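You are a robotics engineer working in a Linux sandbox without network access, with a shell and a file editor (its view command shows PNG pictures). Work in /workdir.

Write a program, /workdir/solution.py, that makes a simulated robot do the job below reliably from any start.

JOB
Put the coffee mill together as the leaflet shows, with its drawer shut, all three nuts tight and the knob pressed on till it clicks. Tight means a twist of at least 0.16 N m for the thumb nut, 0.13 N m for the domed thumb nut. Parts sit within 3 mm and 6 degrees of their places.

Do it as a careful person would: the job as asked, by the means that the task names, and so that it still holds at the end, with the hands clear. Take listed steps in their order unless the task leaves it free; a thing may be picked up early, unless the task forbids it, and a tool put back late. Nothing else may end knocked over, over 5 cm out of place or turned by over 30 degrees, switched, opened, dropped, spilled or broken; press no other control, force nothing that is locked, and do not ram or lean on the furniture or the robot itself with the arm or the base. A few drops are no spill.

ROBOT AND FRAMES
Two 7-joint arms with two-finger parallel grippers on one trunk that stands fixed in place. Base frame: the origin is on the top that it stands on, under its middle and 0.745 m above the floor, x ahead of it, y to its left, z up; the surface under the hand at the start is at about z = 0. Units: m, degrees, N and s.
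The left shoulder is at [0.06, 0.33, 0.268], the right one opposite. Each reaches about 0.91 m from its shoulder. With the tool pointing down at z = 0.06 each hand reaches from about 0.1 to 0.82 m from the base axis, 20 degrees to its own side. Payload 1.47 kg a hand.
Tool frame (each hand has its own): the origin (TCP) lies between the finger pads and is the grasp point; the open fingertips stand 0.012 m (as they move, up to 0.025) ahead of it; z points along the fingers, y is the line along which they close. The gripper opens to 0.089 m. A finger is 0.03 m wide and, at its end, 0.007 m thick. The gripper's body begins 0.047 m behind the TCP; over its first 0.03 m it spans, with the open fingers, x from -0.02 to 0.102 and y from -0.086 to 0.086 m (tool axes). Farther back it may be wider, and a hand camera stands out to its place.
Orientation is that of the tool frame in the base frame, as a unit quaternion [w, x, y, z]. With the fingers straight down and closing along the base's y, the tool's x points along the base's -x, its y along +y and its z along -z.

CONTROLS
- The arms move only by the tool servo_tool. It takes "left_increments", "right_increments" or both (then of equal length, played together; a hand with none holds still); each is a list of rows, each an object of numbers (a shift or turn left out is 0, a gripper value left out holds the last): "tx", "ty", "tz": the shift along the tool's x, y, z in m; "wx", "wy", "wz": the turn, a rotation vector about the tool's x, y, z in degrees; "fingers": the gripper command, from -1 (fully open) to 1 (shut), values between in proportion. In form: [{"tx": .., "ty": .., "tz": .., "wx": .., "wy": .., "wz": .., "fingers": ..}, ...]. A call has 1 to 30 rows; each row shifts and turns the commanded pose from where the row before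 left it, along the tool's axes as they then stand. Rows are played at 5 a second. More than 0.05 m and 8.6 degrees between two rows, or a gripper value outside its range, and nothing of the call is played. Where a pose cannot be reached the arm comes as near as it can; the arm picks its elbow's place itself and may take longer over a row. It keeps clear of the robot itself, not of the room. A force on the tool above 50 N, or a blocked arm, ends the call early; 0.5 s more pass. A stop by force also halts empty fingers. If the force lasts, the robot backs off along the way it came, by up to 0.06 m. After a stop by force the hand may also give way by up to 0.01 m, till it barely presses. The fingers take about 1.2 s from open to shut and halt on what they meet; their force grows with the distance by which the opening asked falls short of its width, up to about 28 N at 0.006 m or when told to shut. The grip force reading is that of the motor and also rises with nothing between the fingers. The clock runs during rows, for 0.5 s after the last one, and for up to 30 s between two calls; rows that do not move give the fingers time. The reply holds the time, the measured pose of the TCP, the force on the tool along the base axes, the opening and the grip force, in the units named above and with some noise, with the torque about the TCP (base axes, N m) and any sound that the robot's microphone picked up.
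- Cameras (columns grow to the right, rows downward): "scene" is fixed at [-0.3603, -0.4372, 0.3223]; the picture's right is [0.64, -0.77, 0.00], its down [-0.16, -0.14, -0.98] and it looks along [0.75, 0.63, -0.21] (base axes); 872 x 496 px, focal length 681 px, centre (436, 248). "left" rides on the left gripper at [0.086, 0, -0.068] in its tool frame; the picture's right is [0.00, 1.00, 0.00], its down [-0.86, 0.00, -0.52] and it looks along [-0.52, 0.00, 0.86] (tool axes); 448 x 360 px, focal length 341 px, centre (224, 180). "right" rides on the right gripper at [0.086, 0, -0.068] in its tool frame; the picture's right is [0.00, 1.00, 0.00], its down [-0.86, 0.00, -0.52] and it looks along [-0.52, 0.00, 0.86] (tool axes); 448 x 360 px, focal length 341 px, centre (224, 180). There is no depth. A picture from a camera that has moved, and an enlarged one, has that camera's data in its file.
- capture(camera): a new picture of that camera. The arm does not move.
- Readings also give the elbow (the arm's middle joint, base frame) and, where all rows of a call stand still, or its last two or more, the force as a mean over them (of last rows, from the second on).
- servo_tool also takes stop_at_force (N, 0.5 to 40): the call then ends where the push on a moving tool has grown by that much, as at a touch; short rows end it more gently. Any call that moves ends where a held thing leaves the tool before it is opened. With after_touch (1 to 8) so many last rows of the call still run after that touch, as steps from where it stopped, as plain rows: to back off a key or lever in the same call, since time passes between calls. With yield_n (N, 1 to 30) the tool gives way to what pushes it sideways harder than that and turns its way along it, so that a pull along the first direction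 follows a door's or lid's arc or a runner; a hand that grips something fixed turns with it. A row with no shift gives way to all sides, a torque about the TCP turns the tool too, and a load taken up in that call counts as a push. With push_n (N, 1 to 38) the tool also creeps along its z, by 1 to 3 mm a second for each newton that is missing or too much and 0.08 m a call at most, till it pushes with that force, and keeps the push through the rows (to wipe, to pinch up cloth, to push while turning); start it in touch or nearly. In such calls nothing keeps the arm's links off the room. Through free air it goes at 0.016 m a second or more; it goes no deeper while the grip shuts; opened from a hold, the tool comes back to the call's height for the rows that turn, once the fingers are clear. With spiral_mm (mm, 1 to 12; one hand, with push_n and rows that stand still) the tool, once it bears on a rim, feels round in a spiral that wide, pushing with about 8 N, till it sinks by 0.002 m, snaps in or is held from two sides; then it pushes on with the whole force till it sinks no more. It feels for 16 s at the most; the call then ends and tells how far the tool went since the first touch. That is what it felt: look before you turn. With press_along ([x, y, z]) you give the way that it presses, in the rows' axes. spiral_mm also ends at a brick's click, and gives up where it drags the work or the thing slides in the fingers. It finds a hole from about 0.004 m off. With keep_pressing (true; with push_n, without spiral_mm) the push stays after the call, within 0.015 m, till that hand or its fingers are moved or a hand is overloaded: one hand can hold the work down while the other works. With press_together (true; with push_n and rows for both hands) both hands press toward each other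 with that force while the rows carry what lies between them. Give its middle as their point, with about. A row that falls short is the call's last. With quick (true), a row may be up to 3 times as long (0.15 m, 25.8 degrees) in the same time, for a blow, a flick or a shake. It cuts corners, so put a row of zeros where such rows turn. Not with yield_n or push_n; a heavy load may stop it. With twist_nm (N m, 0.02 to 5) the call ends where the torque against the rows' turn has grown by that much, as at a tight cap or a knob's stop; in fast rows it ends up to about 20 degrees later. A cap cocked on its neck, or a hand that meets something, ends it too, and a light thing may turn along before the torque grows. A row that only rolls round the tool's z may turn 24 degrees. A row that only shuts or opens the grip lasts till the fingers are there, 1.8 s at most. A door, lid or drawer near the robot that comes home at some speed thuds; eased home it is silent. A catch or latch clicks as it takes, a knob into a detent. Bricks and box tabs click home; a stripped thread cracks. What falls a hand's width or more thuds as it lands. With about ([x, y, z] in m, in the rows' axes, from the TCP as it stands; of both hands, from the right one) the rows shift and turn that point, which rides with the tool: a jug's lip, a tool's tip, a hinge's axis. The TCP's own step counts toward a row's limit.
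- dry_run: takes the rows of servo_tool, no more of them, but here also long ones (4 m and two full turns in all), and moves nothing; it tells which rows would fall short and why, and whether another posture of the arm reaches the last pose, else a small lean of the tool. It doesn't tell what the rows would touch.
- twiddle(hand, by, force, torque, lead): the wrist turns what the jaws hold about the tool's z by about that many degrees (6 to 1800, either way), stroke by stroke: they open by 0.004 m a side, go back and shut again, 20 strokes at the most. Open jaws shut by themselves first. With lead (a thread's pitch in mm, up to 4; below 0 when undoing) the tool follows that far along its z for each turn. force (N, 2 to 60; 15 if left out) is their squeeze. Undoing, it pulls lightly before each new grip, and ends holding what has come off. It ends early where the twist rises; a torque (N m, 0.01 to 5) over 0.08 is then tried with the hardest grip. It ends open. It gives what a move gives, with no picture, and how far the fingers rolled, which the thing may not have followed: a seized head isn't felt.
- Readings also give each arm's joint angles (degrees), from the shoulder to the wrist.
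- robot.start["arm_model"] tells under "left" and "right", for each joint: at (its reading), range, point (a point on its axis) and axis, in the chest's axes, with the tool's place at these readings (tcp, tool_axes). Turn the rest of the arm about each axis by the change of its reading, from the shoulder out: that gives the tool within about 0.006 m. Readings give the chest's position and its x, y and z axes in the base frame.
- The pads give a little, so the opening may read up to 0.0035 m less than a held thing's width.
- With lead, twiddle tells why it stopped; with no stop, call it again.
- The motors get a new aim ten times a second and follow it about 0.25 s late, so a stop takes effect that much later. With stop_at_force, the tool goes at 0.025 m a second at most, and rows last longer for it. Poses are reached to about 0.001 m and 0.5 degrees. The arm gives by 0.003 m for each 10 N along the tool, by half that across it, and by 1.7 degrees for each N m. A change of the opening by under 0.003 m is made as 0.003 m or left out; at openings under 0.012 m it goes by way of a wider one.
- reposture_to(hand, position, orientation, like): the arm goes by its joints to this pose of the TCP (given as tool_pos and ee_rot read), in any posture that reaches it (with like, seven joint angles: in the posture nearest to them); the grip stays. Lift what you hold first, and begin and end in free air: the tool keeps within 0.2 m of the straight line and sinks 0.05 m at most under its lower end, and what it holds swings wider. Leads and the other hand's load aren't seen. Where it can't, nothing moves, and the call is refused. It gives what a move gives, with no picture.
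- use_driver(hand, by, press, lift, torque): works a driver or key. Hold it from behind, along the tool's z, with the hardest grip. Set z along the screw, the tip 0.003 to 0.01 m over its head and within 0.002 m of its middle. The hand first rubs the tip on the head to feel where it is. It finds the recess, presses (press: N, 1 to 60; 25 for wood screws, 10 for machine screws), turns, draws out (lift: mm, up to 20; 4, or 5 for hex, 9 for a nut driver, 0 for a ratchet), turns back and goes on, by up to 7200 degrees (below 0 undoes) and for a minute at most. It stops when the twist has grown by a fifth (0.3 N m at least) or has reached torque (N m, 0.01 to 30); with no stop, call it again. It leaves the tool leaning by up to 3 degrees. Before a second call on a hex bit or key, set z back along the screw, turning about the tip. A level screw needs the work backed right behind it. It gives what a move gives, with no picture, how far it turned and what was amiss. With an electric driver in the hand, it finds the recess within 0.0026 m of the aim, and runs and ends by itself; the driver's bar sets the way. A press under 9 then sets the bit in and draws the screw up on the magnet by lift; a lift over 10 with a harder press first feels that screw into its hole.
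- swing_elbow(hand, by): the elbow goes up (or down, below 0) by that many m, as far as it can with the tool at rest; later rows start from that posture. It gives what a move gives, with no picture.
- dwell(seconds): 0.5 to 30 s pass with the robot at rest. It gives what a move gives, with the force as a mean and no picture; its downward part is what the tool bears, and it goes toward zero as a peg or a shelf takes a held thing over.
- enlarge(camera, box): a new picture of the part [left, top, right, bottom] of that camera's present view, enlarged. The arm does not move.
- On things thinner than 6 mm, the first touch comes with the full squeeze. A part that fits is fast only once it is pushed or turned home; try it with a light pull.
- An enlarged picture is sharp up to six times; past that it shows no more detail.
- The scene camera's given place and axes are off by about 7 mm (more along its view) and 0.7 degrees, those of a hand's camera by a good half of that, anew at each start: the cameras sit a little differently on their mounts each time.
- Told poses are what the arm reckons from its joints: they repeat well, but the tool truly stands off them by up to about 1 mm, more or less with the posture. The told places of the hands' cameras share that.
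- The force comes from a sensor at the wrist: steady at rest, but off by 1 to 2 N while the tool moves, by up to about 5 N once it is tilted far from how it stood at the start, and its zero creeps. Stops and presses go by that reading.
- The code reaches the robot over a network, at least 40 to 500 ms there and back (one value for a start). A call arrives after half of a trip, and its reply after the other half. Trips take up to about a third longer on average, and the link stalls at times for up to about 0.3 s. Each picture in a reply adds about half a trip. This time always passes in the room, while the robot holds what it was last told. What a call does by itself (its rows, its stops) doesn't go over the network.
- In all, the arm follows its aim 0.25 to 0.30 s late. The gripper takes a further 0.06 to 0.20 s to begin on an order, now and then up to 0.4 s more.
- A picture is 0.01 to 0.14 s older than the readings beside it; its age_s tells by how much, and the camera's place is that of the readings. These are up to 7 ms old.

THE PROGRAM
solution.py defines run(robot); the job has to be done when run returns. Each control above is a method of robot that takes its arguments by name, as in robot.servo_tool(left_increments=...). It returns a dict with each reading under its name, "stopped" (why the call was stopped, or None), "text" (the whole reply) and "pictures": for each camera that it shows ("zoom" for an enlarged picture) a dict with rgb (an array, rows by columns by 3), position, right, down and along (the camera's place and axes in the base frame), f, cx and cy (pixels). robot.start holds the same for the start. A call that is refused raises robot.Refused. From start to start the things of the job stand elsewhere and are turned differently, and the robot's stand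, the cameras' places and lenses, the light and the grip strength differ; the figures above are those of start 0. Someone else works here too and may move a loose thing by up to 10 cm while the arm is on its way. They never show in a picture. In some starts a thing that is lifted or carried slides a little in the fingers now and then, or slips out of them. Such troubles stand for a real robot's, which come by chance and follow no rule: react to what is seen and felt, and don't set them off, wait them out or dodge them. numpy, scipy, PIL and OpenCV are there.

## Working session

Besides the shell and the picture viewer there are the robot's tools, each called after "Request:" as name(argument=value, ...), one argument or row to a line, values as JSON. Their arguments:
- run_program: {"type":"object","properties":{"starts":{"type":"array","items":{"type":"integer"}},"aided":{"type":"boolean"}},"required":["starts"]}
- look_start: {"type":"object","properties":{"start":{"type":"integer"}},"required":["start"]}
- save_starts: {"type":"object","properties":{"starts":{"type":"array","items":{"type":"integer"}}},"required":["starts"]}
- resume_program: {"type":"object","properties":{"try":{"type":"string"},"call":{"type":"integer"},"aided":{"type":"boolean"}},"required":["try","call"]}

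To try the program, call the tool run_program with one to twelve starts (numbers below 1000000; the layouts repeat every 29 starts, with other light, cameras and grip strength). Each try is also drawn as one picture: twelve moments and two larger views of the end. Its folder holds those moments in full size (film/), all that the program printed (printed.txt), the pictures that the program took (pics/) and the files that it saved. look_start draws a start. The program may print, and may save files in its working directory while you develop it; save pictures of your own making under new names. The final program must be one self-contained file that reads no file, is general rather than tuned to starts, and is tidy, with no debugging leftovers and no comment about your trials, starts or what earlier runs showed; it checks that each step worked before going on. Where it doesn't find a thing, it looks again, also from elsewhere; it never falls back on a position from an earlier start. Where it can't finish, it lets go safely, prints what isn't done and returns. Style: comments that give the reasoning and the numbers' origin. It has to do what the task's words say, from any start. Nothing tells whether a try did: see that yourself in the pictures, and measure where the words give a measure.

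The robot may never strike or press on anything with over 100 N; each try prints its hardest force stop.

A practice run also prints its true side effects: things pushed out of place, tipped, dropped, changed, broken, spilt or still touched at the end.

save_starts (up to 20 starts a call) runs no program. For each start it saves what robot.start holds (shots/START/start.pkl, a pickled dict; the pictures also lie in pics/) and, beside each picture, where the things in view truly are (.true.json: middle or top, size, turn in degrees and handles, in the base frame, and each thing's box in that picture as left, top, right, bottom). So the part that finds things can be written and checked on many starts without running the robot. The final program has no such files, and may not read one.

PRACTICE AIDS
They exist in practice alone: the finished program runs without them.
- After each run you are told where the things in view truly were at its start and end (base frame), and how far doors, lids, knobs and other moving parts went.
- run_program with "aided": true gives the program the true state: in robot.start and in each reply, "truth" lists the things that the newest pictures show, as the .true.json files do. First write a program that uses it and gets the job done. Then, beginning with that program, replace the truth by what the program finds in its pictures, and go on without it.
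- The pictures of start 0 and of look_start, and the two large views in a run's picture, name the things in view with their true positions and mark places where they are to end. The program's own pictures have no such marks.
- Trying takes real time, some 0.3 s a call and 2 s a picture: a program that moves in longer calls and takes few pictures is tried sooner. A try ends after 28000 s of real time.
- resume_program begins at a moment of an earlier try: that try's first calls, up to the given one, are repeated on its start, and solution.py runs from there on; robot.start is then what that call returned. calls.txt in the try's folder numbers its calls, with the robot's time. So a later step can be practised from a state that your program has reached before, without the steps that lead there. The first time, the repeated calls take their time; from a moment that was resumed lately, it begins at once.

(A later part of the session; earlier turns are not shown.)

Request:
run_program(
  starts=[29,31,32,38],
  aided=true,
)

```text
start 29: the program ran to its end; ended at 3092 s after 1656 calls; force stops 0; side effects: none; picture: runs/030_start29/film.png
truly, at the start (base frame, m): mill case middle [0.367, 0.184, 0.071], turned -86.0 degrees; grounds drawer middle [0.23, 0.475, 0.03], turned -90.0 degrees; burr spindle middle [0.438, 0.304, 0.015], turned 90.0 degrees; burr ring middle [0.242, 0.396, 0.024], turned -96.0 degrees; copper hopper middle [0.414, 0.484, 0.031], turned -173.0 degrees; bridge bar middle [0.33, -0.03, 0.022], turned -90.0 degrees; half lid middle [0.431, 0.031, 0.024], turned 70.0 degrees; half lid middle [0.181, 0.013, 0.024], turned 5.0 degrees; notched wheel middle [0.28, 0.065, 0.016], turned 70.0 degrees; mill crank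 middle [0.26, -0.15, 0.018], turned 91.0 degrees; thumb nut middle [0.2, 0.077, 0.017], turned 135.0 degrees; thumb nut middle [0.273, -0.006, 0.017], turned -167.0 degrees; crank knob middle [0.203, -0.165, 0.015], turned -54.0 degrees; domed thumb nut middle [0.146, -0.049, 0.01], turned -166.0 degrees; crank board middle [0.3, -0.03, 0.009], turned -90.0 degrees; mill leaflet middle [0.58, 0.31, 0.133], turned -90.0 degrees
truly, at the end (base frame, m): mill case middle [0.367, 0.184, 0.071], turned -86.0 degrees; grounds drawer middle [0.345, 0.182, 0.032], turned -86.0 degrees; burr spindle middle [0.375, 0.185, 0.109], turned 43.0 degrees; burr ring middle [0.376, 0.184, 0.08], turned -174.0 degrees; copper hopper middle [0.376, 0.184, 0.101], turned -164.0 degrees; bridge bar middle [0.375, 0.184, 0.126], turned -86.0 degrees; half lid middle [0.405, 0.185, 0.129], turned -86.0 degrees; half lid middle [0.331, 0.179, 0.136], turned 104.0 degrees; notched wheel middle [0.28, 0.065, 0.016], turned 70.0 degrees; mill crank middle [0.26, -0.15, 0.018], turned 91.0 degrees; thumb nut middle [0.371, 0.24, 0.137], turned 0.0 degrees; thumb nut middle [0.379, 0.13, 0.137], turned 139.0 degrees; crank knob middle [0.202, -0.165, 0.015], turned -61.0 degrees; domed thumb nut middle [0.146, -0.049, 0.01], turned -166.0 degrees; crank board middle [0.3, -0.03, 0.009], turned -90.0 degrees; yellow t-shirt middle [0.393, -0.279, 0.032], its own corners (two of the hem, then the upper outer ends) [[0.314, -0.283, 0.001], [0.386, -0.275, 0.001], [0.442, -0.377, 0.001], [0.338, -0.202, 0.001]], the middle of its top edge [0.477, -0.301, 0.005], 20% lying open
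[v148]
#1239 on mill half lid [324. 156.] 0.39 [v149]
#1239 on mill half lid [316. 216.] 0.0 [v150]
#1244 candidate half lid [212. 324.] (0, 40) 0.16 
#1252 candidate half lid [392. -52.] (0, 40) 0.17 
#1256 candidate half lid [388.  52.] (0, 40) 0.17 
#1262 candidate half lid [212. 368.] (0, 40) 0.07 
#1269 candidate half lid [232.  36.] (0, 40) 0.19 
#1275 candidate half lid [212. 324.] (50, 180) 0.28 
#1283 candidate half lid [392. -52.] (50, 180) 0.18 
#1287 candidate half lid [388.  52.] (50, 180) 0.09 
#1328 candidate half lid [ 352. -100.] (0, 40) 0.2 
#1332 candidate half lid [376.  48.] (0, 40) 0.04 
#1336 candidate half lid [384. -96.] (0, 40) 0.16 
#1342 candidate half lid [212. 380.] (0, 40) 0.07 
#1349 candidate half lid [ 608. -180.] (0, 40) 0.02 
#1356 candidate half lid [ 352. -100.] (50, 180) 0.11 
#1360 candidate half lid [376.  48.] (50, 180) 0.06 
#1367 candidate half lid [384. -96.] (50, 180) 0.17 
#1416 candidate half lid [208. 320.] (0, 40) 0.15 
#1423 candidate half lid [188. 496.] (0, 40) 0.06 
#1430 candidate half lid [340.  60.] (0, 40) 0.1 
#1434 candidate half lid [232.  36.] (0, 40) 0.08 
#1447 candidate half lid [ 608. -180.] (0, 40) 0.02 
#1453 candidate half lid [208. 320.] (50, 180) 0.21 
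#1460 candidate half lid [188. 496.] (50, 180) 0.01 
#1467 candidate half lid [340.  60.] (50, 180) 0.09 
Trying again, as the half lid is nowhere to be seen.
#1479 case 0.72 [ 0.3  0.1 -0.5] -0.07 [v151]
#1479 on mill half lid [347.2 180.7] 0.0 [v152]
#1479 on mill half lid [340. 184.] 0.0 [v153]
#1479 on mill half lid [308. 212.] 0.0 [v154]
#1479 on mill half lid [308. 168.] 0.0 [v155]
#1484 candidate half lid [212. 324.] (0, 40) 0.21 
#1492 candidate half lid [256. 168.] (0, 40) 0.0 
#1498 candidate half lid [220. 372.] (0, 40) 0.08 
#1503 candidate half lid [392.  72.] (0, 40) 0.14 
#1509 candidate half lid [232.  36.] (0, 40) 0.06 
#1515 candidate half lid [212. 324.] (50, 180) 0.29 
#1523 candidate half lid [256. 168.] (50, 180) 0.25 
#1529 candidate half lid [220. 372.] (50, 180) 0.12 
#1570 candidate half lid [ 352. -100.] (0, 40) 0.22 
#1575 candidate half lid [384. -96.] (0, 40) 0.16 
#1583 candidate half lid [388.  52.] (0, 40) 0.08 
#1589 candidate half lid [212. 380.] (0, 40) 0.06 
#1596 candidate half lid [ 204. -120.] (0, 40) 0.08 
#1601 candidate half lid [ 352. -100.] (50, 180) 0.17 
#1606 candidate half lid [384. -96.] (50, 180) 0.21 
#1610 candidate half lid [388.  52.] (50, 180) 0.07 
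ABORT real time
real 5003 cpu 583

start 31: the program ran to its end; ended at 1090 s after 837 calls; force stops 0; side effects: mill spindle is still touched; picture: runs/030_start31/film.png
truly, at the start (base frame, m): mill case middle [0.34, 0.09, 0.071], turned -90.0 degrees; grounds drawer middle [0.218, 0.422, 0.03], turned -170.0 degrees; burr spindle middle [0.257, 0.212, 0.066], turned 13.0 degrees; burr ring middle [0.282, 0.294, 0.024], turned 71.0 degrees; copper hopper middle [0.442, 0.392, 0.031], turned -77.0 degrees; bridge bar middle [0.38, -0.13, 0.022], turned -90.0 degrees; half lid middle [0.5, -0.041, 0.018], turned -93.0 degrees; half lid middle [0.521, -0.169, 0.018], turned -164.0 degrees; notched wheel middle [0.225, -0.084, 0.016], turned 146.0 degrees; mill crank middle [0.308, -0.163, 0.022], turned -90.0 degrees; thumb nut middle [0.357, -0.035, 0.017], turned 12.0 degrees; thumb nut middle [0.365, -0.281, 0.008], turned 168.0 degrees; crank knob middle [0.16, -0.22, 0.014], turned -142.0 degrees; domed thumb nut middle [0.184, -0.161, 0.01], turned 44.0 degrees; crank board middle [0.35, -0.13, 0.009], turned -90.0 degrees; hopper board middle [0.35, 0.31, 0.013], turned -90.0 degrees
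truly, at the end (base frame, m): mill case middle [0.331, 0.082, 0.071], turned -89.0 degrees; grounds drawer middle [0.309, 0.08, 0.032], turned -89.0 degrees; burr spindle middle [0.339, 0.077, 0.138], turned -59.0 degrees; burr ring middle [0.282, 0.294, 0.024], turned 71.0 degrees; copper hopper middle [0.442, 0.392, 0.031], turned -77.0 degrees; bridge bar middle [0.38, -0.13, 0.022], turned -90.0 degrees; half lid middle [0.5, -0.041, 0.018], turned -93.0 degrees; half lid middle [0.521, -0.169, 0.018], turned -164.0 degrees; notched wheel middle [0.225, -0.084, 0.016], turned 146.0 degrees; mill crank middle [0.308, -0.163, 0.022], turned -90.0 degrees; thumb nut middle [0.357, -0.035, 0.017], turned 12.0 degrees; thumb nut middle [0.365, -0.281, 0.008], turned 168.0 degrees; crank knob middle [0.16, -0.22, 0.014], turned -142.0 degrees; domed thumb nut middle [0.184, -0.161, 0.01], turned 44.0 degrees; crank board middle [0.35, -0.13, 0.009], turned -90.0 degrees; hopper board middle [0.35, 0.31, 0.013], turned -90.0 degrees
.3 -0.5] 
#685 felt round [2.2 0.  0. ] 0.0 [ 2.7  0.2 12.5] [ 0.9  0.3 -0.5] 
#689 felt round [-2.2  0.   0. ] 0.0 [-2.   0.9 14.7] [ 1.7 -0.1 -0.5] 
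Trying again, as the spindle doesn't go on.
#690 to seat spindle 0.0 tilt 2 
#695 in hand 0.55 [ 1.  -0.   0.6] [-0.  -0.2  0. ] [v56]
#705 case 0.85 [-5.8 -3.8  0.1] 0.63 [v57]
#705 base case 0.84 [-0. -0. -0.] 0.0 [v58]
#706 in hand 0.58 [ 1.1 -0.   0.6] [ 0.  -0.2  0. ] [v59]
#712 in hand 0.45 [0.2 0.  0.1] [-0.1  0.8  0. ] [v60]
#714 fed True [ 0.3  0.1 16.2] 
#716 in hand 0.43 [-0.2 -0.  -0.1] [0.  0.5 0. ] [v61]
#718 felt round [0.  1.2 0. ] 0.0 [ 0.1  2.3 17.6] [ 0.8 -0.4 -2.4] 
#724 felt round [-0.  -1.2  0. ] 0.0 [ 0.3 -0.5 16.6] [ 1.  -0.1 -0.6] 
#730 felt round [1.2 0.  0. ] 0.0 [ 2.1  0.2 15.4] [ 0.9  0.  -1.2] 
#736 felt round [-1.2  0.   0. ] 0.0 [-1.1  0.6 17.6] [ 1.2  0.1 -0.9] 
#742 felt round [1.6 1.6 0. ] 0.0 [ 2.5  1.7 16.5] [ 1.2 -0.3 -0.4] 
#748 felt round [-1.6 -1.6  0. ] 0.0 [-0.8 -1.  17.2] [ 1.3  0.3 -0.7] 
#750 in hand 0.45 [ 0.6 -0.   0.3] [0.  0.8 0. ] [v62]
#755 felt round [-1.6  1.6  0. ] 0.0 [-1.9  2.4 18.7] [ 1.3 -0.4 -0.4] 
#758 felt round [ 1.6 -1.6  0. ] 0.0 [ 1.7 -1.8 14.8] [ 2.7 -0.6 -2.4] 
#761 felt round [0.  2.2 0. ] 0.0 [ 2.9 -0.2 15.1] [ 1.9 -0.7 -0.8] 
#767 felt round [-0.  -2.2  0. ] 0.0 [ 0.1 -2.7 16.6] [ 2.3  0.1 -2.3] 
#770 felt round [2.2 0.  0. ] 0.0 [ 2.4  0.8 16.7] [ 1.3 -0.4 -0.9] 
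#776 felt round [-2.2  0.   0. ] 0.0 [-1.1  1.  18.8] [ 1.5  0.  -0.6] 
Trying again, as the spindle doesn't go on.
#777 to seat spindle 0.0 tilt 2 
#782 in hand 0.42 [0.3 0.  0.5] [0.1 1.6 0. ] [v63]
#792 case 0.86 [-0.2  0.1 -0.3] -0.05 [v64]
#792 base case 0.82 [0.1 0.1 0.1] -0.0 [v65]
#793 in hand 0.45 [0.5 0.  0.7] [0.1 2.  0. ] [v66]
#799 in hand 0.42 [-0.1  0.   0.1] [0.1 1.1 0. ] [v67]
#799 fed True [ 0.4  0.5 21. ] 
#801 in hand 0.4 [-0.2  0.   0. ] [ 0.1 -0.   0. ] [v68]
#806 felt round [0.  1.2 0. ] 0.0 [ 0.3  1.3 20.6] [ 1.   0.2 -0.7] 
#812 felt round [-0.  -1.2  0. ] 0.0 [ 0.3 -0.4 21.6] [ 1.3  0.  -0.5] 
#815 felt round [1.2 0.  0. ] 0.0 [ 2.3  0.3 22.3] [ 0.7 -0.1 -0.6] 
#821 felt round [-1.2  0.   0. ] 0.0 [-0.8  0.3 20.7] [ 1.4  1.2 -3. ] 
#827 felt round [1.6 1.6 0. ] 0.0 [ 1.4  1.8 20.9] [ 0.7 -0.2 -0.8] 
#833 felt round [-1.6 -1.6  0. ] 0.0 [-1.2 -0.6 21.8] [ 2.   1.3 -3.1] 
#835 in hand 0.28 [0.2 0.  0.2] [0.1 1.7 0. ] [v69]
#836 in hand 0.4 [ 8.2  0.  -7.2] [ 0.   5.9 -0. ] [v70]
Trying again, as the spindle doesn't go on.
ABORT setbacks
real 1763 cpu 150

start 32: the program ran to its end; ended at 1745 s after 1074 calls; force stops 0; side effects: mill lid1 is still touched; picture: runs/030_start32/film.png
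truly, at the start (base frame, m): mill case middle [0.34, 0.09, 0.071], turned -90.0 degrees; burr spindle middle [0.492, 0.205, 0.056], turned -104.0 degrees; burr ring middle [0.263, 0.268, 0.024], turned 77.0 degrees; copper hopper middle [0.425, 0.365, 0.031], turned -90.0 degrees; bridge bar middle [0.38, -0.13, 0.022], turned -90.0 degrees; half lid middle [0.451, -0.068, 0.024], turned -90.0 degrees; half lid middle [0.498, -0.235, 0.02], turned -27.0 degrees; notched wheel middle [0.308, -0.045, 0.016], turned -90.0 degrees; mill crank middle [0.525, -0.116, 0.012], turned -112.0 degrees; thumb nut middle [0.245, -0.04, 0.017], turned -90.0 degrees; thumb nut middle [0.225, -0.102, 0.017], turned -124.0 degrees; crank knob middle [0.279, -0.176, 0.024], turned 95.0 degrees; domed thumb nut middle [0.337, -0.102, 0.02], turned -33.0 degrees; crank board middle [0.35, -0.13, 0.009], turned -90.0 degrees; yellow t-shirt middle [0.443, -0.378, 0.032], its own corners (two of the hem, then the upper outer ends) [[0.364, -0.383, 0.001], [0.436, -0.375, 0.001], [0.492, -0.477, 0.001], [0.388, -0.302, 0.001]], the middle of its top edge [0.527, -0.401, 0.005], 20% lying open; hopper board middle [0.35, 0.31, 0.013], turned -90.0 degrees
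truly, at the end (base frame, m): mill case middle [0.34, 0.09, 0.071], turned -90.0 degrees; grounds drawer middle [0.318, 0.089, 0.032], turned -90.0 degrees; burr spindle middle [0.348, 0.09, 0.109], turned 149.0 degrees; burr ring middle [0.348, 0.09, 0.08], turned 15.0 degrees; copper hopper middle [0.349, 0.091, 0.101], turned -25.0 degrees; bridge bar middle [0.348, 0.091, 0.126], turned -90.0 degrees; half lid middle [0.377, 0.092, 0.129], turned -90.0 degrees; half lid middle [0.4, 0.027, 0.232], turned -137.0 degrees; notched wheel middle [0.308, -0.045, 0.016], turned -90.0 degrees; mill crank middle [0.525, -0.116, 0.012], turned -112.0 degrees; thumb nut middle [0.348, 0.035, 0.137], turned 13.0 degrees; thumb nut middle [0.348, 0.145, 0.137], turned 100.0 degrees; crank knob middle [0.282, -0.176, 0.024], turned 11.0 degrees; domed thumb nut middle [0.337, -0.102, 0.02], turned -33.0 degrees; crank board middle [0.35, -0.13, 0.009], turned -90.0 degrees; mill leaflet middle [0.63, 0.21, 0.133], turned -90.0 degrees
 0.72 [ 0.4 -0.1 -0.4] 0.07 [v99]
#934 in hand 0.78 [0.5 0.1 0.1] [ 0.1 -1.5 -0.7] [v100]
#940 in hand 0.77 [0.5 0.  0. ] [ 0.1 -2.1 -0.4] [v101]
#945 fed True [ 0.   0.7 14.8] 
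#947 in hand 0.68 [ 0.1 -0.   0.5] [-0.  -2.3  0. ] [v102]
#952 felt round [0.  1.2 0. ] 0.0 [-0.2  1.8 12.2] [-0.7 -0.5 -0.6] 
#956 felt round [-0.  -1.2  0. ] 0.0 [ 0.  -1.1 11.7] [-0.5 -0.3 -0.7] 
#962 felt round [1.2 0.  0. ] 0.0 [ 1.4 -0.3 11.4] [-0.5 -0.2 -0.8] 
#968 felt round [-1.2  0.   0. ] 0.0 [-0.8  0.1  9.4] [-0.5 -0.4 -0.9] 
#974 felt round [0. 0. 0.] 1.37 [-0.6  0.2  9.2] [-1.  -0.5 -0.1] 
#980 felt round [0. 0. 0.] -1.37 [-0.4  0.4  9.1] [-1.  -0.4 -0.3] 
#982 in hand 0.49 [-0.5 -0.   0. ] [-0.   0.7  0.2] [v103]
#983 in hand 0.68 [-0.1  0.  -4.2] [  0.  -13.1  -0.3] [v104]
Trying again, as the half lid doesn't go on.
#984 to seat half lid 4.2 tilt 0 
#987 in hand 0.42 [-0.4 -0.  -0.1] [-0.   0.8  0. ] [v105]
#988 in hand 0.73 [-0.4  0.  -3.8] [  0.  -13.2  -0.7] [v106]
#1002 case 0.88 [-0.1  0.   0.1] 0.0 [v107]
#1002 base hopper 0.88 [ 0.1 -0.   0. ] -0.0 [v108]
#1002 base bridge bar 0.84 [-0.  -0.1 -0.3] -0.08 [v109]
#1003 in hand 0.63 [0.  0.  0.1] [ 0.1 -0.3 -0.1] [v110]
#1009 in hand 0.62 [ 0.2  0.  -0.1] [ 0.  -1.  -0.4] [v111]
#1014 fed True [ 0.   0.8 16.1] 
#1016 in hand 0.62 [0.  0.  0.1] [ 0.  -1.6 -0.4] [v112]
#1021 felt round [0.  1.2 0. ] 0.0 [ 0.   1.8 15.5] [-0.7 -0.4  0.1] 
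#1027 felt round [-0.  -1.2  0. ] 0.0 [ 0.  -0.9 15.6] [-0.6 -0.5  0.2] 
#1033 felt round [1.2 0.  0. ] 0.0 [ 0.6  0.5 15.8] [-0.6 -0.6 -0.2] 
#1039 felt round [-1.2  0.   0. ] 0.0 [-0.8  0.1  6.6] [ 2.5  0.1 -1.4] 
#1042 felt round [0. 0. 0.] 1.37 [ 1.4 -0.9  4.4] [-0.2 -0.2 -0.1] 
#1046 felt round [0. 0. 0.] -1.37 [ 0.5 -0.   4.3] [ 3.4  1.5 -0.6] 
#1048 in hand 0.58 [ 0.4 -0.   0.9] [0.  1.2 0. ] [v113]
#1049 in hand 0.67 [-0.4  0.   3.6] [-0.1 -6.1 -0.3] [v114]
Trying again, as the half lid doesn't go on.
Trying again, as no way was found to handle the half lid.
#1063 case 0.83 [ 0.   0.3 -0.1] 0.04 [v115]
#1063 on mill half lid [317.6  90.4] 0.0 [v116]
#1063 on mill half lid [300.  44.] 0.72 [v117]
Trying again, as no way was found to handle the half lid.
#1074 case 0.7 [ 0.5 -0.   0.1] 0.02 [v118]
#1074 on mill half lid [319.8  69.7] 0.35 [v119]
#1074 on mill half lid [308.  28.] 0.0 [v120]
#1074 on mill half lid [404.  80.] 0.49 [v121]
#1074 on mill half lid [268. 128.] 0.72 [v122]
Trying again, as no way was found to handle the half lid.
ABORT setbacks
real 3185 cpu 121

start 38: the program ran to its end; ended at 2954 s after 1855 calls; force stops 0; side effects: none; picture: runs/030_start38/film.png
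truly, at the start (base frame, m): mill case middle [0.34, 0.09, 0.071], turned -90.0 degrees; grounds drawer middle [0.269, 0.365, 0.03], turned 72.0 degrees; burr spindle middle [0.507, 0.244, 0.043], turned 102.0 degrees; burr ring middle [0.373, 0.223, 0.024], turned -137.0 degrees; copper hopper middle [0.445, 0.39, 0.031], turned -72.0 degrees; bridge bar middle [0.38, -0.13, 0.022], turned -90.0 degrees; half lid middle [0.464, -0.024, 0.024], turned 87.0 degrees; half lid middle [0.429, -0.253, 0.024], turned -179.0 degrees; notched wheel middle [0.308, -0.045, 0.016], turned -90.0 degrees; mill crank middle [0.329, -0.153, 0.022], turned -89.0 degrees; thumb nut middle [0.233, -0.09, 0.017], turned -47.0 degrees; thumb nut middle [0.206, -0.136, 0.009], turned 166.0 degrees; crank knob middle [0.196, -0.236, 0.014], turned -67.0 degrees; domed thumb nut middle [0.535, -0.196, 0.01], turned -65.0 degrees; crank board middle [0.35, -0.13, 0.009], turned -90.0 degrees; mill leaflet middle [0.619, 0.109, 0.133], turned -90.0 degrees
truly, at the end (base frame, m): mill case middle [0.34, 0.09, 0.071], turned -90.0 degrees; grounds drawer middle [0.319, 0.09, 0.032], turned -90.0 degrees; burr spindle middle [0.348, 0.09, 0.109], turned 116.0 degrees; burr ring middle [0.348, 0.09, 0.08], turned 147.0 degrees; copper hopper middle [0.347, 0.089, 0.101], turned -72.0 degrees; bridge bar middle [0.348, 0.089, 0.126], turned -90.0 degrees; half lid middle [0.429, -0.253, 0.024], turned -179.0 degrees; notched wheel middle [0.308, -0.045, 0.016], turned -90.0 degrees; mill crank middle [0.329, -0.153, 0.022], turned -89.0 degrees; thumb nut middle [0.348, 0.035, 0.137], turned 134.0 degrees; thumb nut middle [0.206, -0.136, 0.009], turned 166.0 degrees; crank knob middle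 [0.196, -0.236, 0.014], turned -67.0 degrees; domed thumb nut middle [0.535, -0.196, 0.01], turned -65.0 degrees; yellow t-shirt middle [0.443, -0.378, 0.032], its own corners (two of the hem, then the upper outer ends) [[0.364, -0.383, 0.001], [0.436, -0.375, 0.001], [0.492, -0.477, 0.001], [0.388, -0.302, 0.001]], the middle of its top edge [0.527, -0.401, 0.005], 20% lying open; red-checked towel middle [0.47, 0.536, 0.026], its own corners [[0.455, 0.516, 0.001], [0.572, 0.499, 0.007], [0.446, 0.493, 0.049], [0.338, 0.504, 0.009]], 16% lying open; crank board middle [0.35, -0.13, 0.009], turned -90.0 degrees
truly, parts that move: door lever turns from 0 (shut) to 40 (open) degrees: -0 at the start, -0 to -0 on the way, -0 at the end
thumb nut [ 352. -380.] (0, 180) 0.28 
#1468 candidate thumb nut [ 476. -308.] (0, 180) 0.42 
#1477 candidate thumb nut [ 656. -256.] (0, 180) 0.02 
#1484 candidate thumb nut [ 376. -296.] (0, 180) 0.3 
#1489 candidate thumb nut [ 356. -332.] (0, 180) 0.28 
#1494 candidate thumb nut [ 352. -380.] (0, 180) 0.23 
#1545 candidate thumb nut [ 356. -332.] (0, 180) 0.45 
#1550 candidate thumb nut [ 376. -296.] (0, 180) 0.33 
#1555 candidate thumb nut [ 356. -332.] (0, 180) 0.34 
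#1565 candidate thumb nut [ 656. -276.] (0, 180) 0.04 
#1572 candidate thumb nut [ 524. -388.] (0, 180) 0.43 
#1577 candidate thumb nut [ 476. -308.] (0, 180) 0.31 
#1584 candidate thumb nut [ 376. -296.] (0, 180) 0.35 
#1589 candidate thumb nut [ 356. -332.] (0, 180) 0.39 
#1599 candidate thumb nut [ 656. -276.] (0, 180) 0.03 
Trying again, as the thumb nut is nowhere to be seen.
#1611 case 0.8 [-0.   0.1 -0.1] -0.03 [v99]
#1611 on mill thumb nut [354.1  42.8] 0.0 [v100]
#1611 on mill thumb nut [416.  28.] 0.0 [v101]
#1611 on mill thumb nut [352.  36.] 0.48 [v102]
#1611 on mill thumb nut [392. 164.] 0.0 [v103]
#1618 candidate thumb nut [ 352. -140.] (0, 180) 0.23 
#1627 candidate thumb nut [ 656. -260.] (0, 180) 0.03 
#1634 candidate thumb nut [ 216. -112.] (0, 180) 0.35 
#1642 candidate thumb nut [468. 280.] (0, 180) 0.29 
#1650 candidate thumb nut [ 544. -264.] (0, 180) 0.02 
#1657 candidate thumb nut [ 352. -140.] (0, 180) 0.07 
#1666 candidate thumb nut [ 656. -260.] (0, 180) 0.05 
#1673 candidate thumb nut [ 216. -112.] (0, 180) 0.18 
#1714 candidate thumb nut [ 376. -296.] (0, 180) 0.46 
#1719 candidate thumb nut [ 356. -332.] (0, 180) 0.43 
#1724 candidate thumb nut [ 352. -380.] (0, 180) 0.28 
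#1729 candidate thumb nut [ 472. -308.] (0, 180) 0.52 
#1738 candidate thumb nut [572. 352.] (0, 180) 0.21 
#1746 candidate thumb nut [ 376. -296.] (0, 180) 0.46 
#1751 candidate thumb nut [ 356. -332.] (0, 180) 0.38 
#1756 candidate thumb nut [ 352. -380.] (0, 180) 0.28 
#1807 candidate thumb nut [ 376. -296.] (0, 180) 0.47 
#1812 candidate thumb nut [ 356. -332.] (0, 180) 0.41 
#1822 candidate thumb nut [ 656. -276.] (0, 180) 0.04 
#1829 candidate thumb nut [ 528. -396.] (0, 180) 0.41 
#1836 candidate thumb nut [ 472. -304.] (0, 180) 0.24 
#1840 candidate thumb nut [ 376. -296.] (0, 180) 0.32 
#1845 candidate thumb nut [ 356. -332.] (0, 180) 0.38 
#1855 candidate thumb nut [ 656. -276.] (0, 180) 0.04 
Trying again, as the thumb nut is nowhere to be seen.
ABORT setbacks
real 3880 cpu 380
```

```bash
cd /workdir; grep -v "candidate" runs/030_start31/printed.txt | cut -c1-200 | head -120
```

```text
#43 refused [[ -23.9  -37.8   -0.5  133.3   -0.2   84.5 -134.4]
 [  78.6    1.1    0.   116.6    0.1   62.3  -71.5]] 
#44 refused [[ -23.9  -37.8   -0.5  133.3   -0.2   84.5 -134.4]
 [  78.6    0.7    0.   115.8    0.1   63.4  -71.5]] 
#45 refused [[ -23.9  -37.8   -0.5  133.3   -0.2   84.5 -134.4]
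 [  78.6   -0.6    0.   111.4    0.1   69.1  -71.4]] 
#62 mount right [ 1.   4.6 -3.6] [-0.4  0.1 -0.1] [348.5  89.2   0. ] 0.74 
#71 mount left [ 1.4  1.4 -1.9] [ 0.2 -0.2  0. ] [347.4  89.9   0. ] 0.7 
drawer ([218.0, 422.0, 30.0], 0); spindle ([257.0, 212.0, 67.0], 0); burr ring ([282.0, 294.0, 25.0], 0); hopper ([442.0, 391.0, 32.0], 0); bridge bar ([381.0, -131.0, 22.0], 2); thumb nut ([365.0, -2
=== saved found at call 156  t=210.0 cpu=43
real 251 MB 418
#156 to seat drawer 1.6 tilt 30 
#156 plan drawer left 1.6 tilt 30 grip [31.9  0.  32.7] 14 
#165 before pick 0.58 [ 0.7 -1.3 -0.7] 0.0 [v1]
#172 gripped False 55.9 56 [-0.9  0.2 -0.1] 
#173 in hand 0.71 [ 0.1 -0.1  0. ] [ 0.1 -0.2 -0.2] [v2]
#180 in hand 0.65 [0.4 0.  0.6] [0.  0.9 0.1] [v3]
#187 case 0.39 [-0.3  0.3 -0.5] -0.02 [v4]
#192 case 0.58 [-0.3 -0.  -0.1] -0.21 [v5]
#192 base case 0.0 [0. 0. 0.] -0.0 [v6]
#193 in hand 0.63 [-0.   0.   0.2] [ 0.1  0.2 -0. ] [v7]
#196 plinth [ 40.1 -35.6  71.7] [-0.1  1.2  0.5] 
#201 slid [ 0.6 -0.1  0.2] [-0.3  1.4 -0.3] 
#211 pushed left [-38.2   0.6  -0.9] [-2.2  0.2  0.5] 
#220 case 0.65 [2.4 0.8 0.5] 0.0 [v8]
#220 inspect drawer 0.21 [-36.3  -0.2   0.7] 1.4 [('case', [341, 90, 71], -90.0), ('drawer', [255, 89, 56], -92.0)] [v9]
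Trying again, as the drawer doesn't sit right.
#272 setting down [259.  601.6   0. ] 0.0 None 
#272 plan drawer left 1.7 tilt 23 grip [37.5  0.  31.5] 14 
#287 before pick 0.6 [-0.2  0.4  0.1] 71.5 [v10]
#295 gripped False 55.9 56 [-0.2  1.4  0.7] 
#296 in hand 0.6 [ 0.1 -0.   0.3] [ 0.2 -0.1  0.1] [v11]
#303 in hand 0.61 [-0.6  0.   0.8] [ 0.   1.4 -0.1] [v12]
#309 in hand 0.64 [-0.5  0.   0.7] [-0.  1.  0.] [v13]
#309 fed True [-0.1 -0.9  6.9] 
#315 set down drawer 0.16 [-1.6 17.1 27.1] 19 [v14]
#330 to seat drawer 0.3 tilt 0 
#330 plan drawer left 0.3 tilt 0 grip [30.  -0.  30.6] 14 
#339 before pick 0.56 [-0.2 -1.   0.1] 0.0 [v15]
#347 gripped False 55.9 56 [0.2 0.1 0. ] 
#348 in hand 0.63 [ 0. -0.  0.] [-0.1  0.1 -0.1] [v16]
#355 in hand 0.67 [ 1.3 -0.  -0.2] [-0.  -0.1 -0. ] [v17]
#367 case 0.82 [-1.1 -0.9 -0. ] -0.05 [v18]
#367 base case 0.82 [0. 0. 0.] -0.0 [v19]
#368 in hand 0.64 [ 1.  -0.  -0.3] [-0.  -0.3 -0. ] [v20]
#371 plinth [ 0.4  0.  -1.1] [0.4 0.1 0.1] 
#374 slid [-0.4 -0.1 -0.1] [ 0.5 -0.2 -0.4] 
#383 pushed left [-0.8  1.2 -0.7] [-4.9 -1.7  0.7] 
#393 case 0.72 [0.8 0.8 0. ] 0.35 [v21]
#393 inspect drawer 0.78 [-1.1 -0.9 -0.4] 0.2 [('case', [341, 90, 71], -90.0), ('drawer', [319, 89, 32], -90.0)] [v22]
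=== saved s0 at call 394  t=603.6 cpu=141
real 806 MB 418
#394 to seat spindle 0.0 tilt 0 
#394 plan spindle right 0.0 tilt 0 grip [-0.   0.  81.8] 14 
#403 before pick 0.73 [ 0.3 -0.8 -0.2] 0.0 [v23]
#411 gripped False 10.0 9.8 [ 0.5  0.2 -0.8] 
#412 in hand 0.75 [ 0.3 -0.   0. ] [ 0.2 -0.  -0. ] [v24]
#419 in hand 0.28 [ 0.2 -0.   0. ] [0.1 1.4 0. ] [v25]
#420 in hand 0.55 [ 2.9 -0.  15.1] [-0.1 -2.5 -0. ] [v26]
#432 case 0.82 [ 0.3 -1.7 -0.5] -0.3 [v27]
#432 base case 0.79 [-0.   0.1 -0.1] 0.0 [v28]
#433 in hand 0.57 [ 0.1 -0.   0.3] [ 0.  -0.1 -0. ] [v29]
#439 in hand 0.56 [ 0.5 -0.   0.4] [-0.   1.3 -0. ] [v30]
#444 fed True [0.1 1.2 8. ] 
#446 in hand 0.54 [0.1 0.  0.5] [-0.1  0.1 -0. ] [v31]
#449 felt round [0.  1.2 0. ] 0.0 [0.5 2.1 7.9] [ 1.2  0.4 -0.9] 
#452 felt round [-0.  -1.2  0. ] 0.0 [0.1 0.3 8.4] [ 3.1  4.3 -3.9] 
#457 felt round [1.2 0.  0. ] 0.0 [ 2.  -0.5  8.5] [ 0.7  0.5 -0.6] 
#462 felt round [-1.2  0.   0. ] 0.0 [-0.5  0.2  8.9] [ 2.2  1.6 -1.4] 
#465 felt round [1.6 1.6 0. ] 0.0 [0.8 2.1 8.2] [ 1.6  0.6 -0.2] 
#469 felt round [-1.6 -1.6  0. ] 0.0 [-1.4 -0.8 10.4] [1.4 0.8 0.1] 
#471 in hand 0.55 [0.8 0.1 0.6] [0.1 1.2 0. ] [v32]
#473 felt round [-1.6  1.6  0. ] 0.0 [-1.1  1.9  8.5] [ 1.  -0.2 -0.3] 
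#477 felt round [ 1.6 -1.6  0. ] 0.0 [ 0.9 -0.6  8.6] [ 0.9  2.5 -2.7] 
#480 felt round [0.  2.2 0. ] 0.0 [1.4 1.6 8.4] [ 0.5  0.6 -0.6] 
#485 felt round [-0.  -2.2  0. ] 0.0 [ 0.5 -2.1 10.8] [ 0.5  0.1 -0.4] 
#488 felt round [2.2 0.  0. ] 0.0 [2.7 0.6 8.4] [ 0.3  0.7 -0.7] 
#491 felt round [-2.2  0.   0. ] 0.0 [-1.4  0.   9.7] [ 4.   1.9 -3.6] 
Trying again, as the spindle doesn't go on.
#492 to seat spindle 0.0 tilt 3 
#497 in hand 0.56 [1.1 0.1 0.6] [-0.1  1.8  0. ] [v33]
#507 case 0.82 [-2.9 -2.2  0.3] 0.47 [v34]
#507 base case 0.84 [-0.1 -0.1  0. ] -0.0 [v35]
#508 in hand 0.55 [1.2 0.  0.5] [0.  1.5 0. ] [v36]
#514 in hand 0.58 [ 1.  -0.1  0.5] [-0.2  0.6 -0. ] [v37]
#519 fed True [0.8 0.1 8.6] 
#521 in hand 0.57 [ 1.  -0.   0.6] [-0.2  0.8 -0. ] [v38]
#526 felt round [0.  1.2 0. ] 0.0 [1.  1.2 8.6] [ 1.  -0.6 -0.4] 
#532 felt round [-0.  -1.2  0. ] 0.0 [ 0.5 -0.7  8.9] [ 1.5  0.2 -1.3] 
#535 felt round [1.2 0.  0. ] 0.0 [1.7 0.5 8.7] [ 1.2 -0.2 -0.9] 
#539 felt round [-1.2  0.   0. ] 0.0 [-0.7  0.2 10.5] [ 1.7  0.1 -1.2] 
#545 felt round [1.6 1.6 0. ] 0.0 [1.8 2.1 9. ] [ 0.9 -1.1 -0.3] 
#550 felt round [-1.6 -1.6  0. ] 0.0 [-1.6 -1.2 11.8] [ 1.9  0.1 -0.2] 
#552 in hand 0.39 [0.6 0.  0.4] [0.2 0.7 0. ] [v39]
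#553 in hand 0.41 [1.6 0.  1.3] [0.  1.3 0. ] [v40]
Trying again, as the spindle doesn't go on.
#554 to seat spindle 0.0 tilt 3 
#559 in hand 0.3 [0.5 0.  0.3] [0.1 0.6 0. ] [v41]
#560 in hand 0.4 [ 4.5  0.  -1.5] [0.1 1.1 0. ] [v42]
#572 case 0.83 [-1.  -1.1 -0.2] -0.09 [v43]
#572 base case 0.83 [-0.   0.1  0. ] -0.0 [v44]
#573 in hand 0.38 [-0.2 -0.  -0.1] [ 0.   0.6 -0. ] [v45]
#579 in hand 0.42 [ 0.1  0.  -0.4] [0.3 0.5 0. ] [v46]
#579 fed True [ 0.8  0.5 23.2] 
#581 in hand 0.43 [ 0.1  0.  -0.5] [0.2 0.5 0. ] [v47]
#586 felt round [0.  1.2 0. ] 0.0 [-0.7  2.5 13.6] [ 1.4  2.1 -2.3] 
#589 felt round [-0.  -1.2  0. ] 0.0 [-0.6  2.3 13.8] [ 1.1  0.3 -0.6] 
#592 felt round [1.2 0.  0. ] 0.0 [ 0.8  2.  14.1] [ 1.5  2.6 -2.9] 
#597 felt round [-1.2  0.   0. ] 0.0 [-1.1  1.1 14.8] [ 1.2  0.6 -0.6] 
#600 felt round [1.6 1.6 0. ] 0.0 [ 2.2  1.5 14.5] [ 0.5  0.6 -0.8] 
#603 felt round [-1.6 -1.6  0. ] 0.0 [-0.2 -1.  16.2] [ 1.3  1.  -0.9] 
#605 in hand 0.45 [0.7 0.  0.5] [-0.   2.2  0. ] [v48]
#607 felt round [-1.6  1.6  0. ] 0.0 [-1.   1.8 14.6] [ 1.1  0.9 -3.2] 
#610 felt round [ 1.6 -1.6  0. ] 0.0 [ 0.2  1.3 15.1] [ 0.4  0.2 -0.7] 
#613 felt round [0.  2.2 0. ] 0.0 [ 0.6  2.7 13.8] [ 0.5  0.2 -2.1] 
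#616 felt round [-0.  -2.2  0. ] 0.0 [-0.1  2.3 14. ] [ 0.8  2.2 -2. ] 
#619 felt round [2.2 0.  0. ] 0.0 [ 0.4  2.1 14.1] [ 0.2  0.3 -0.4] 
#622 felt round [-2.2  0.   0. ] 0.0 [-1.7  0.3 16.3] [ 1.6  1.2 -2.9] 
Trying again, as the spindle doesn't go on.
#623 to seat spindle 0.0 tilt 2 
```

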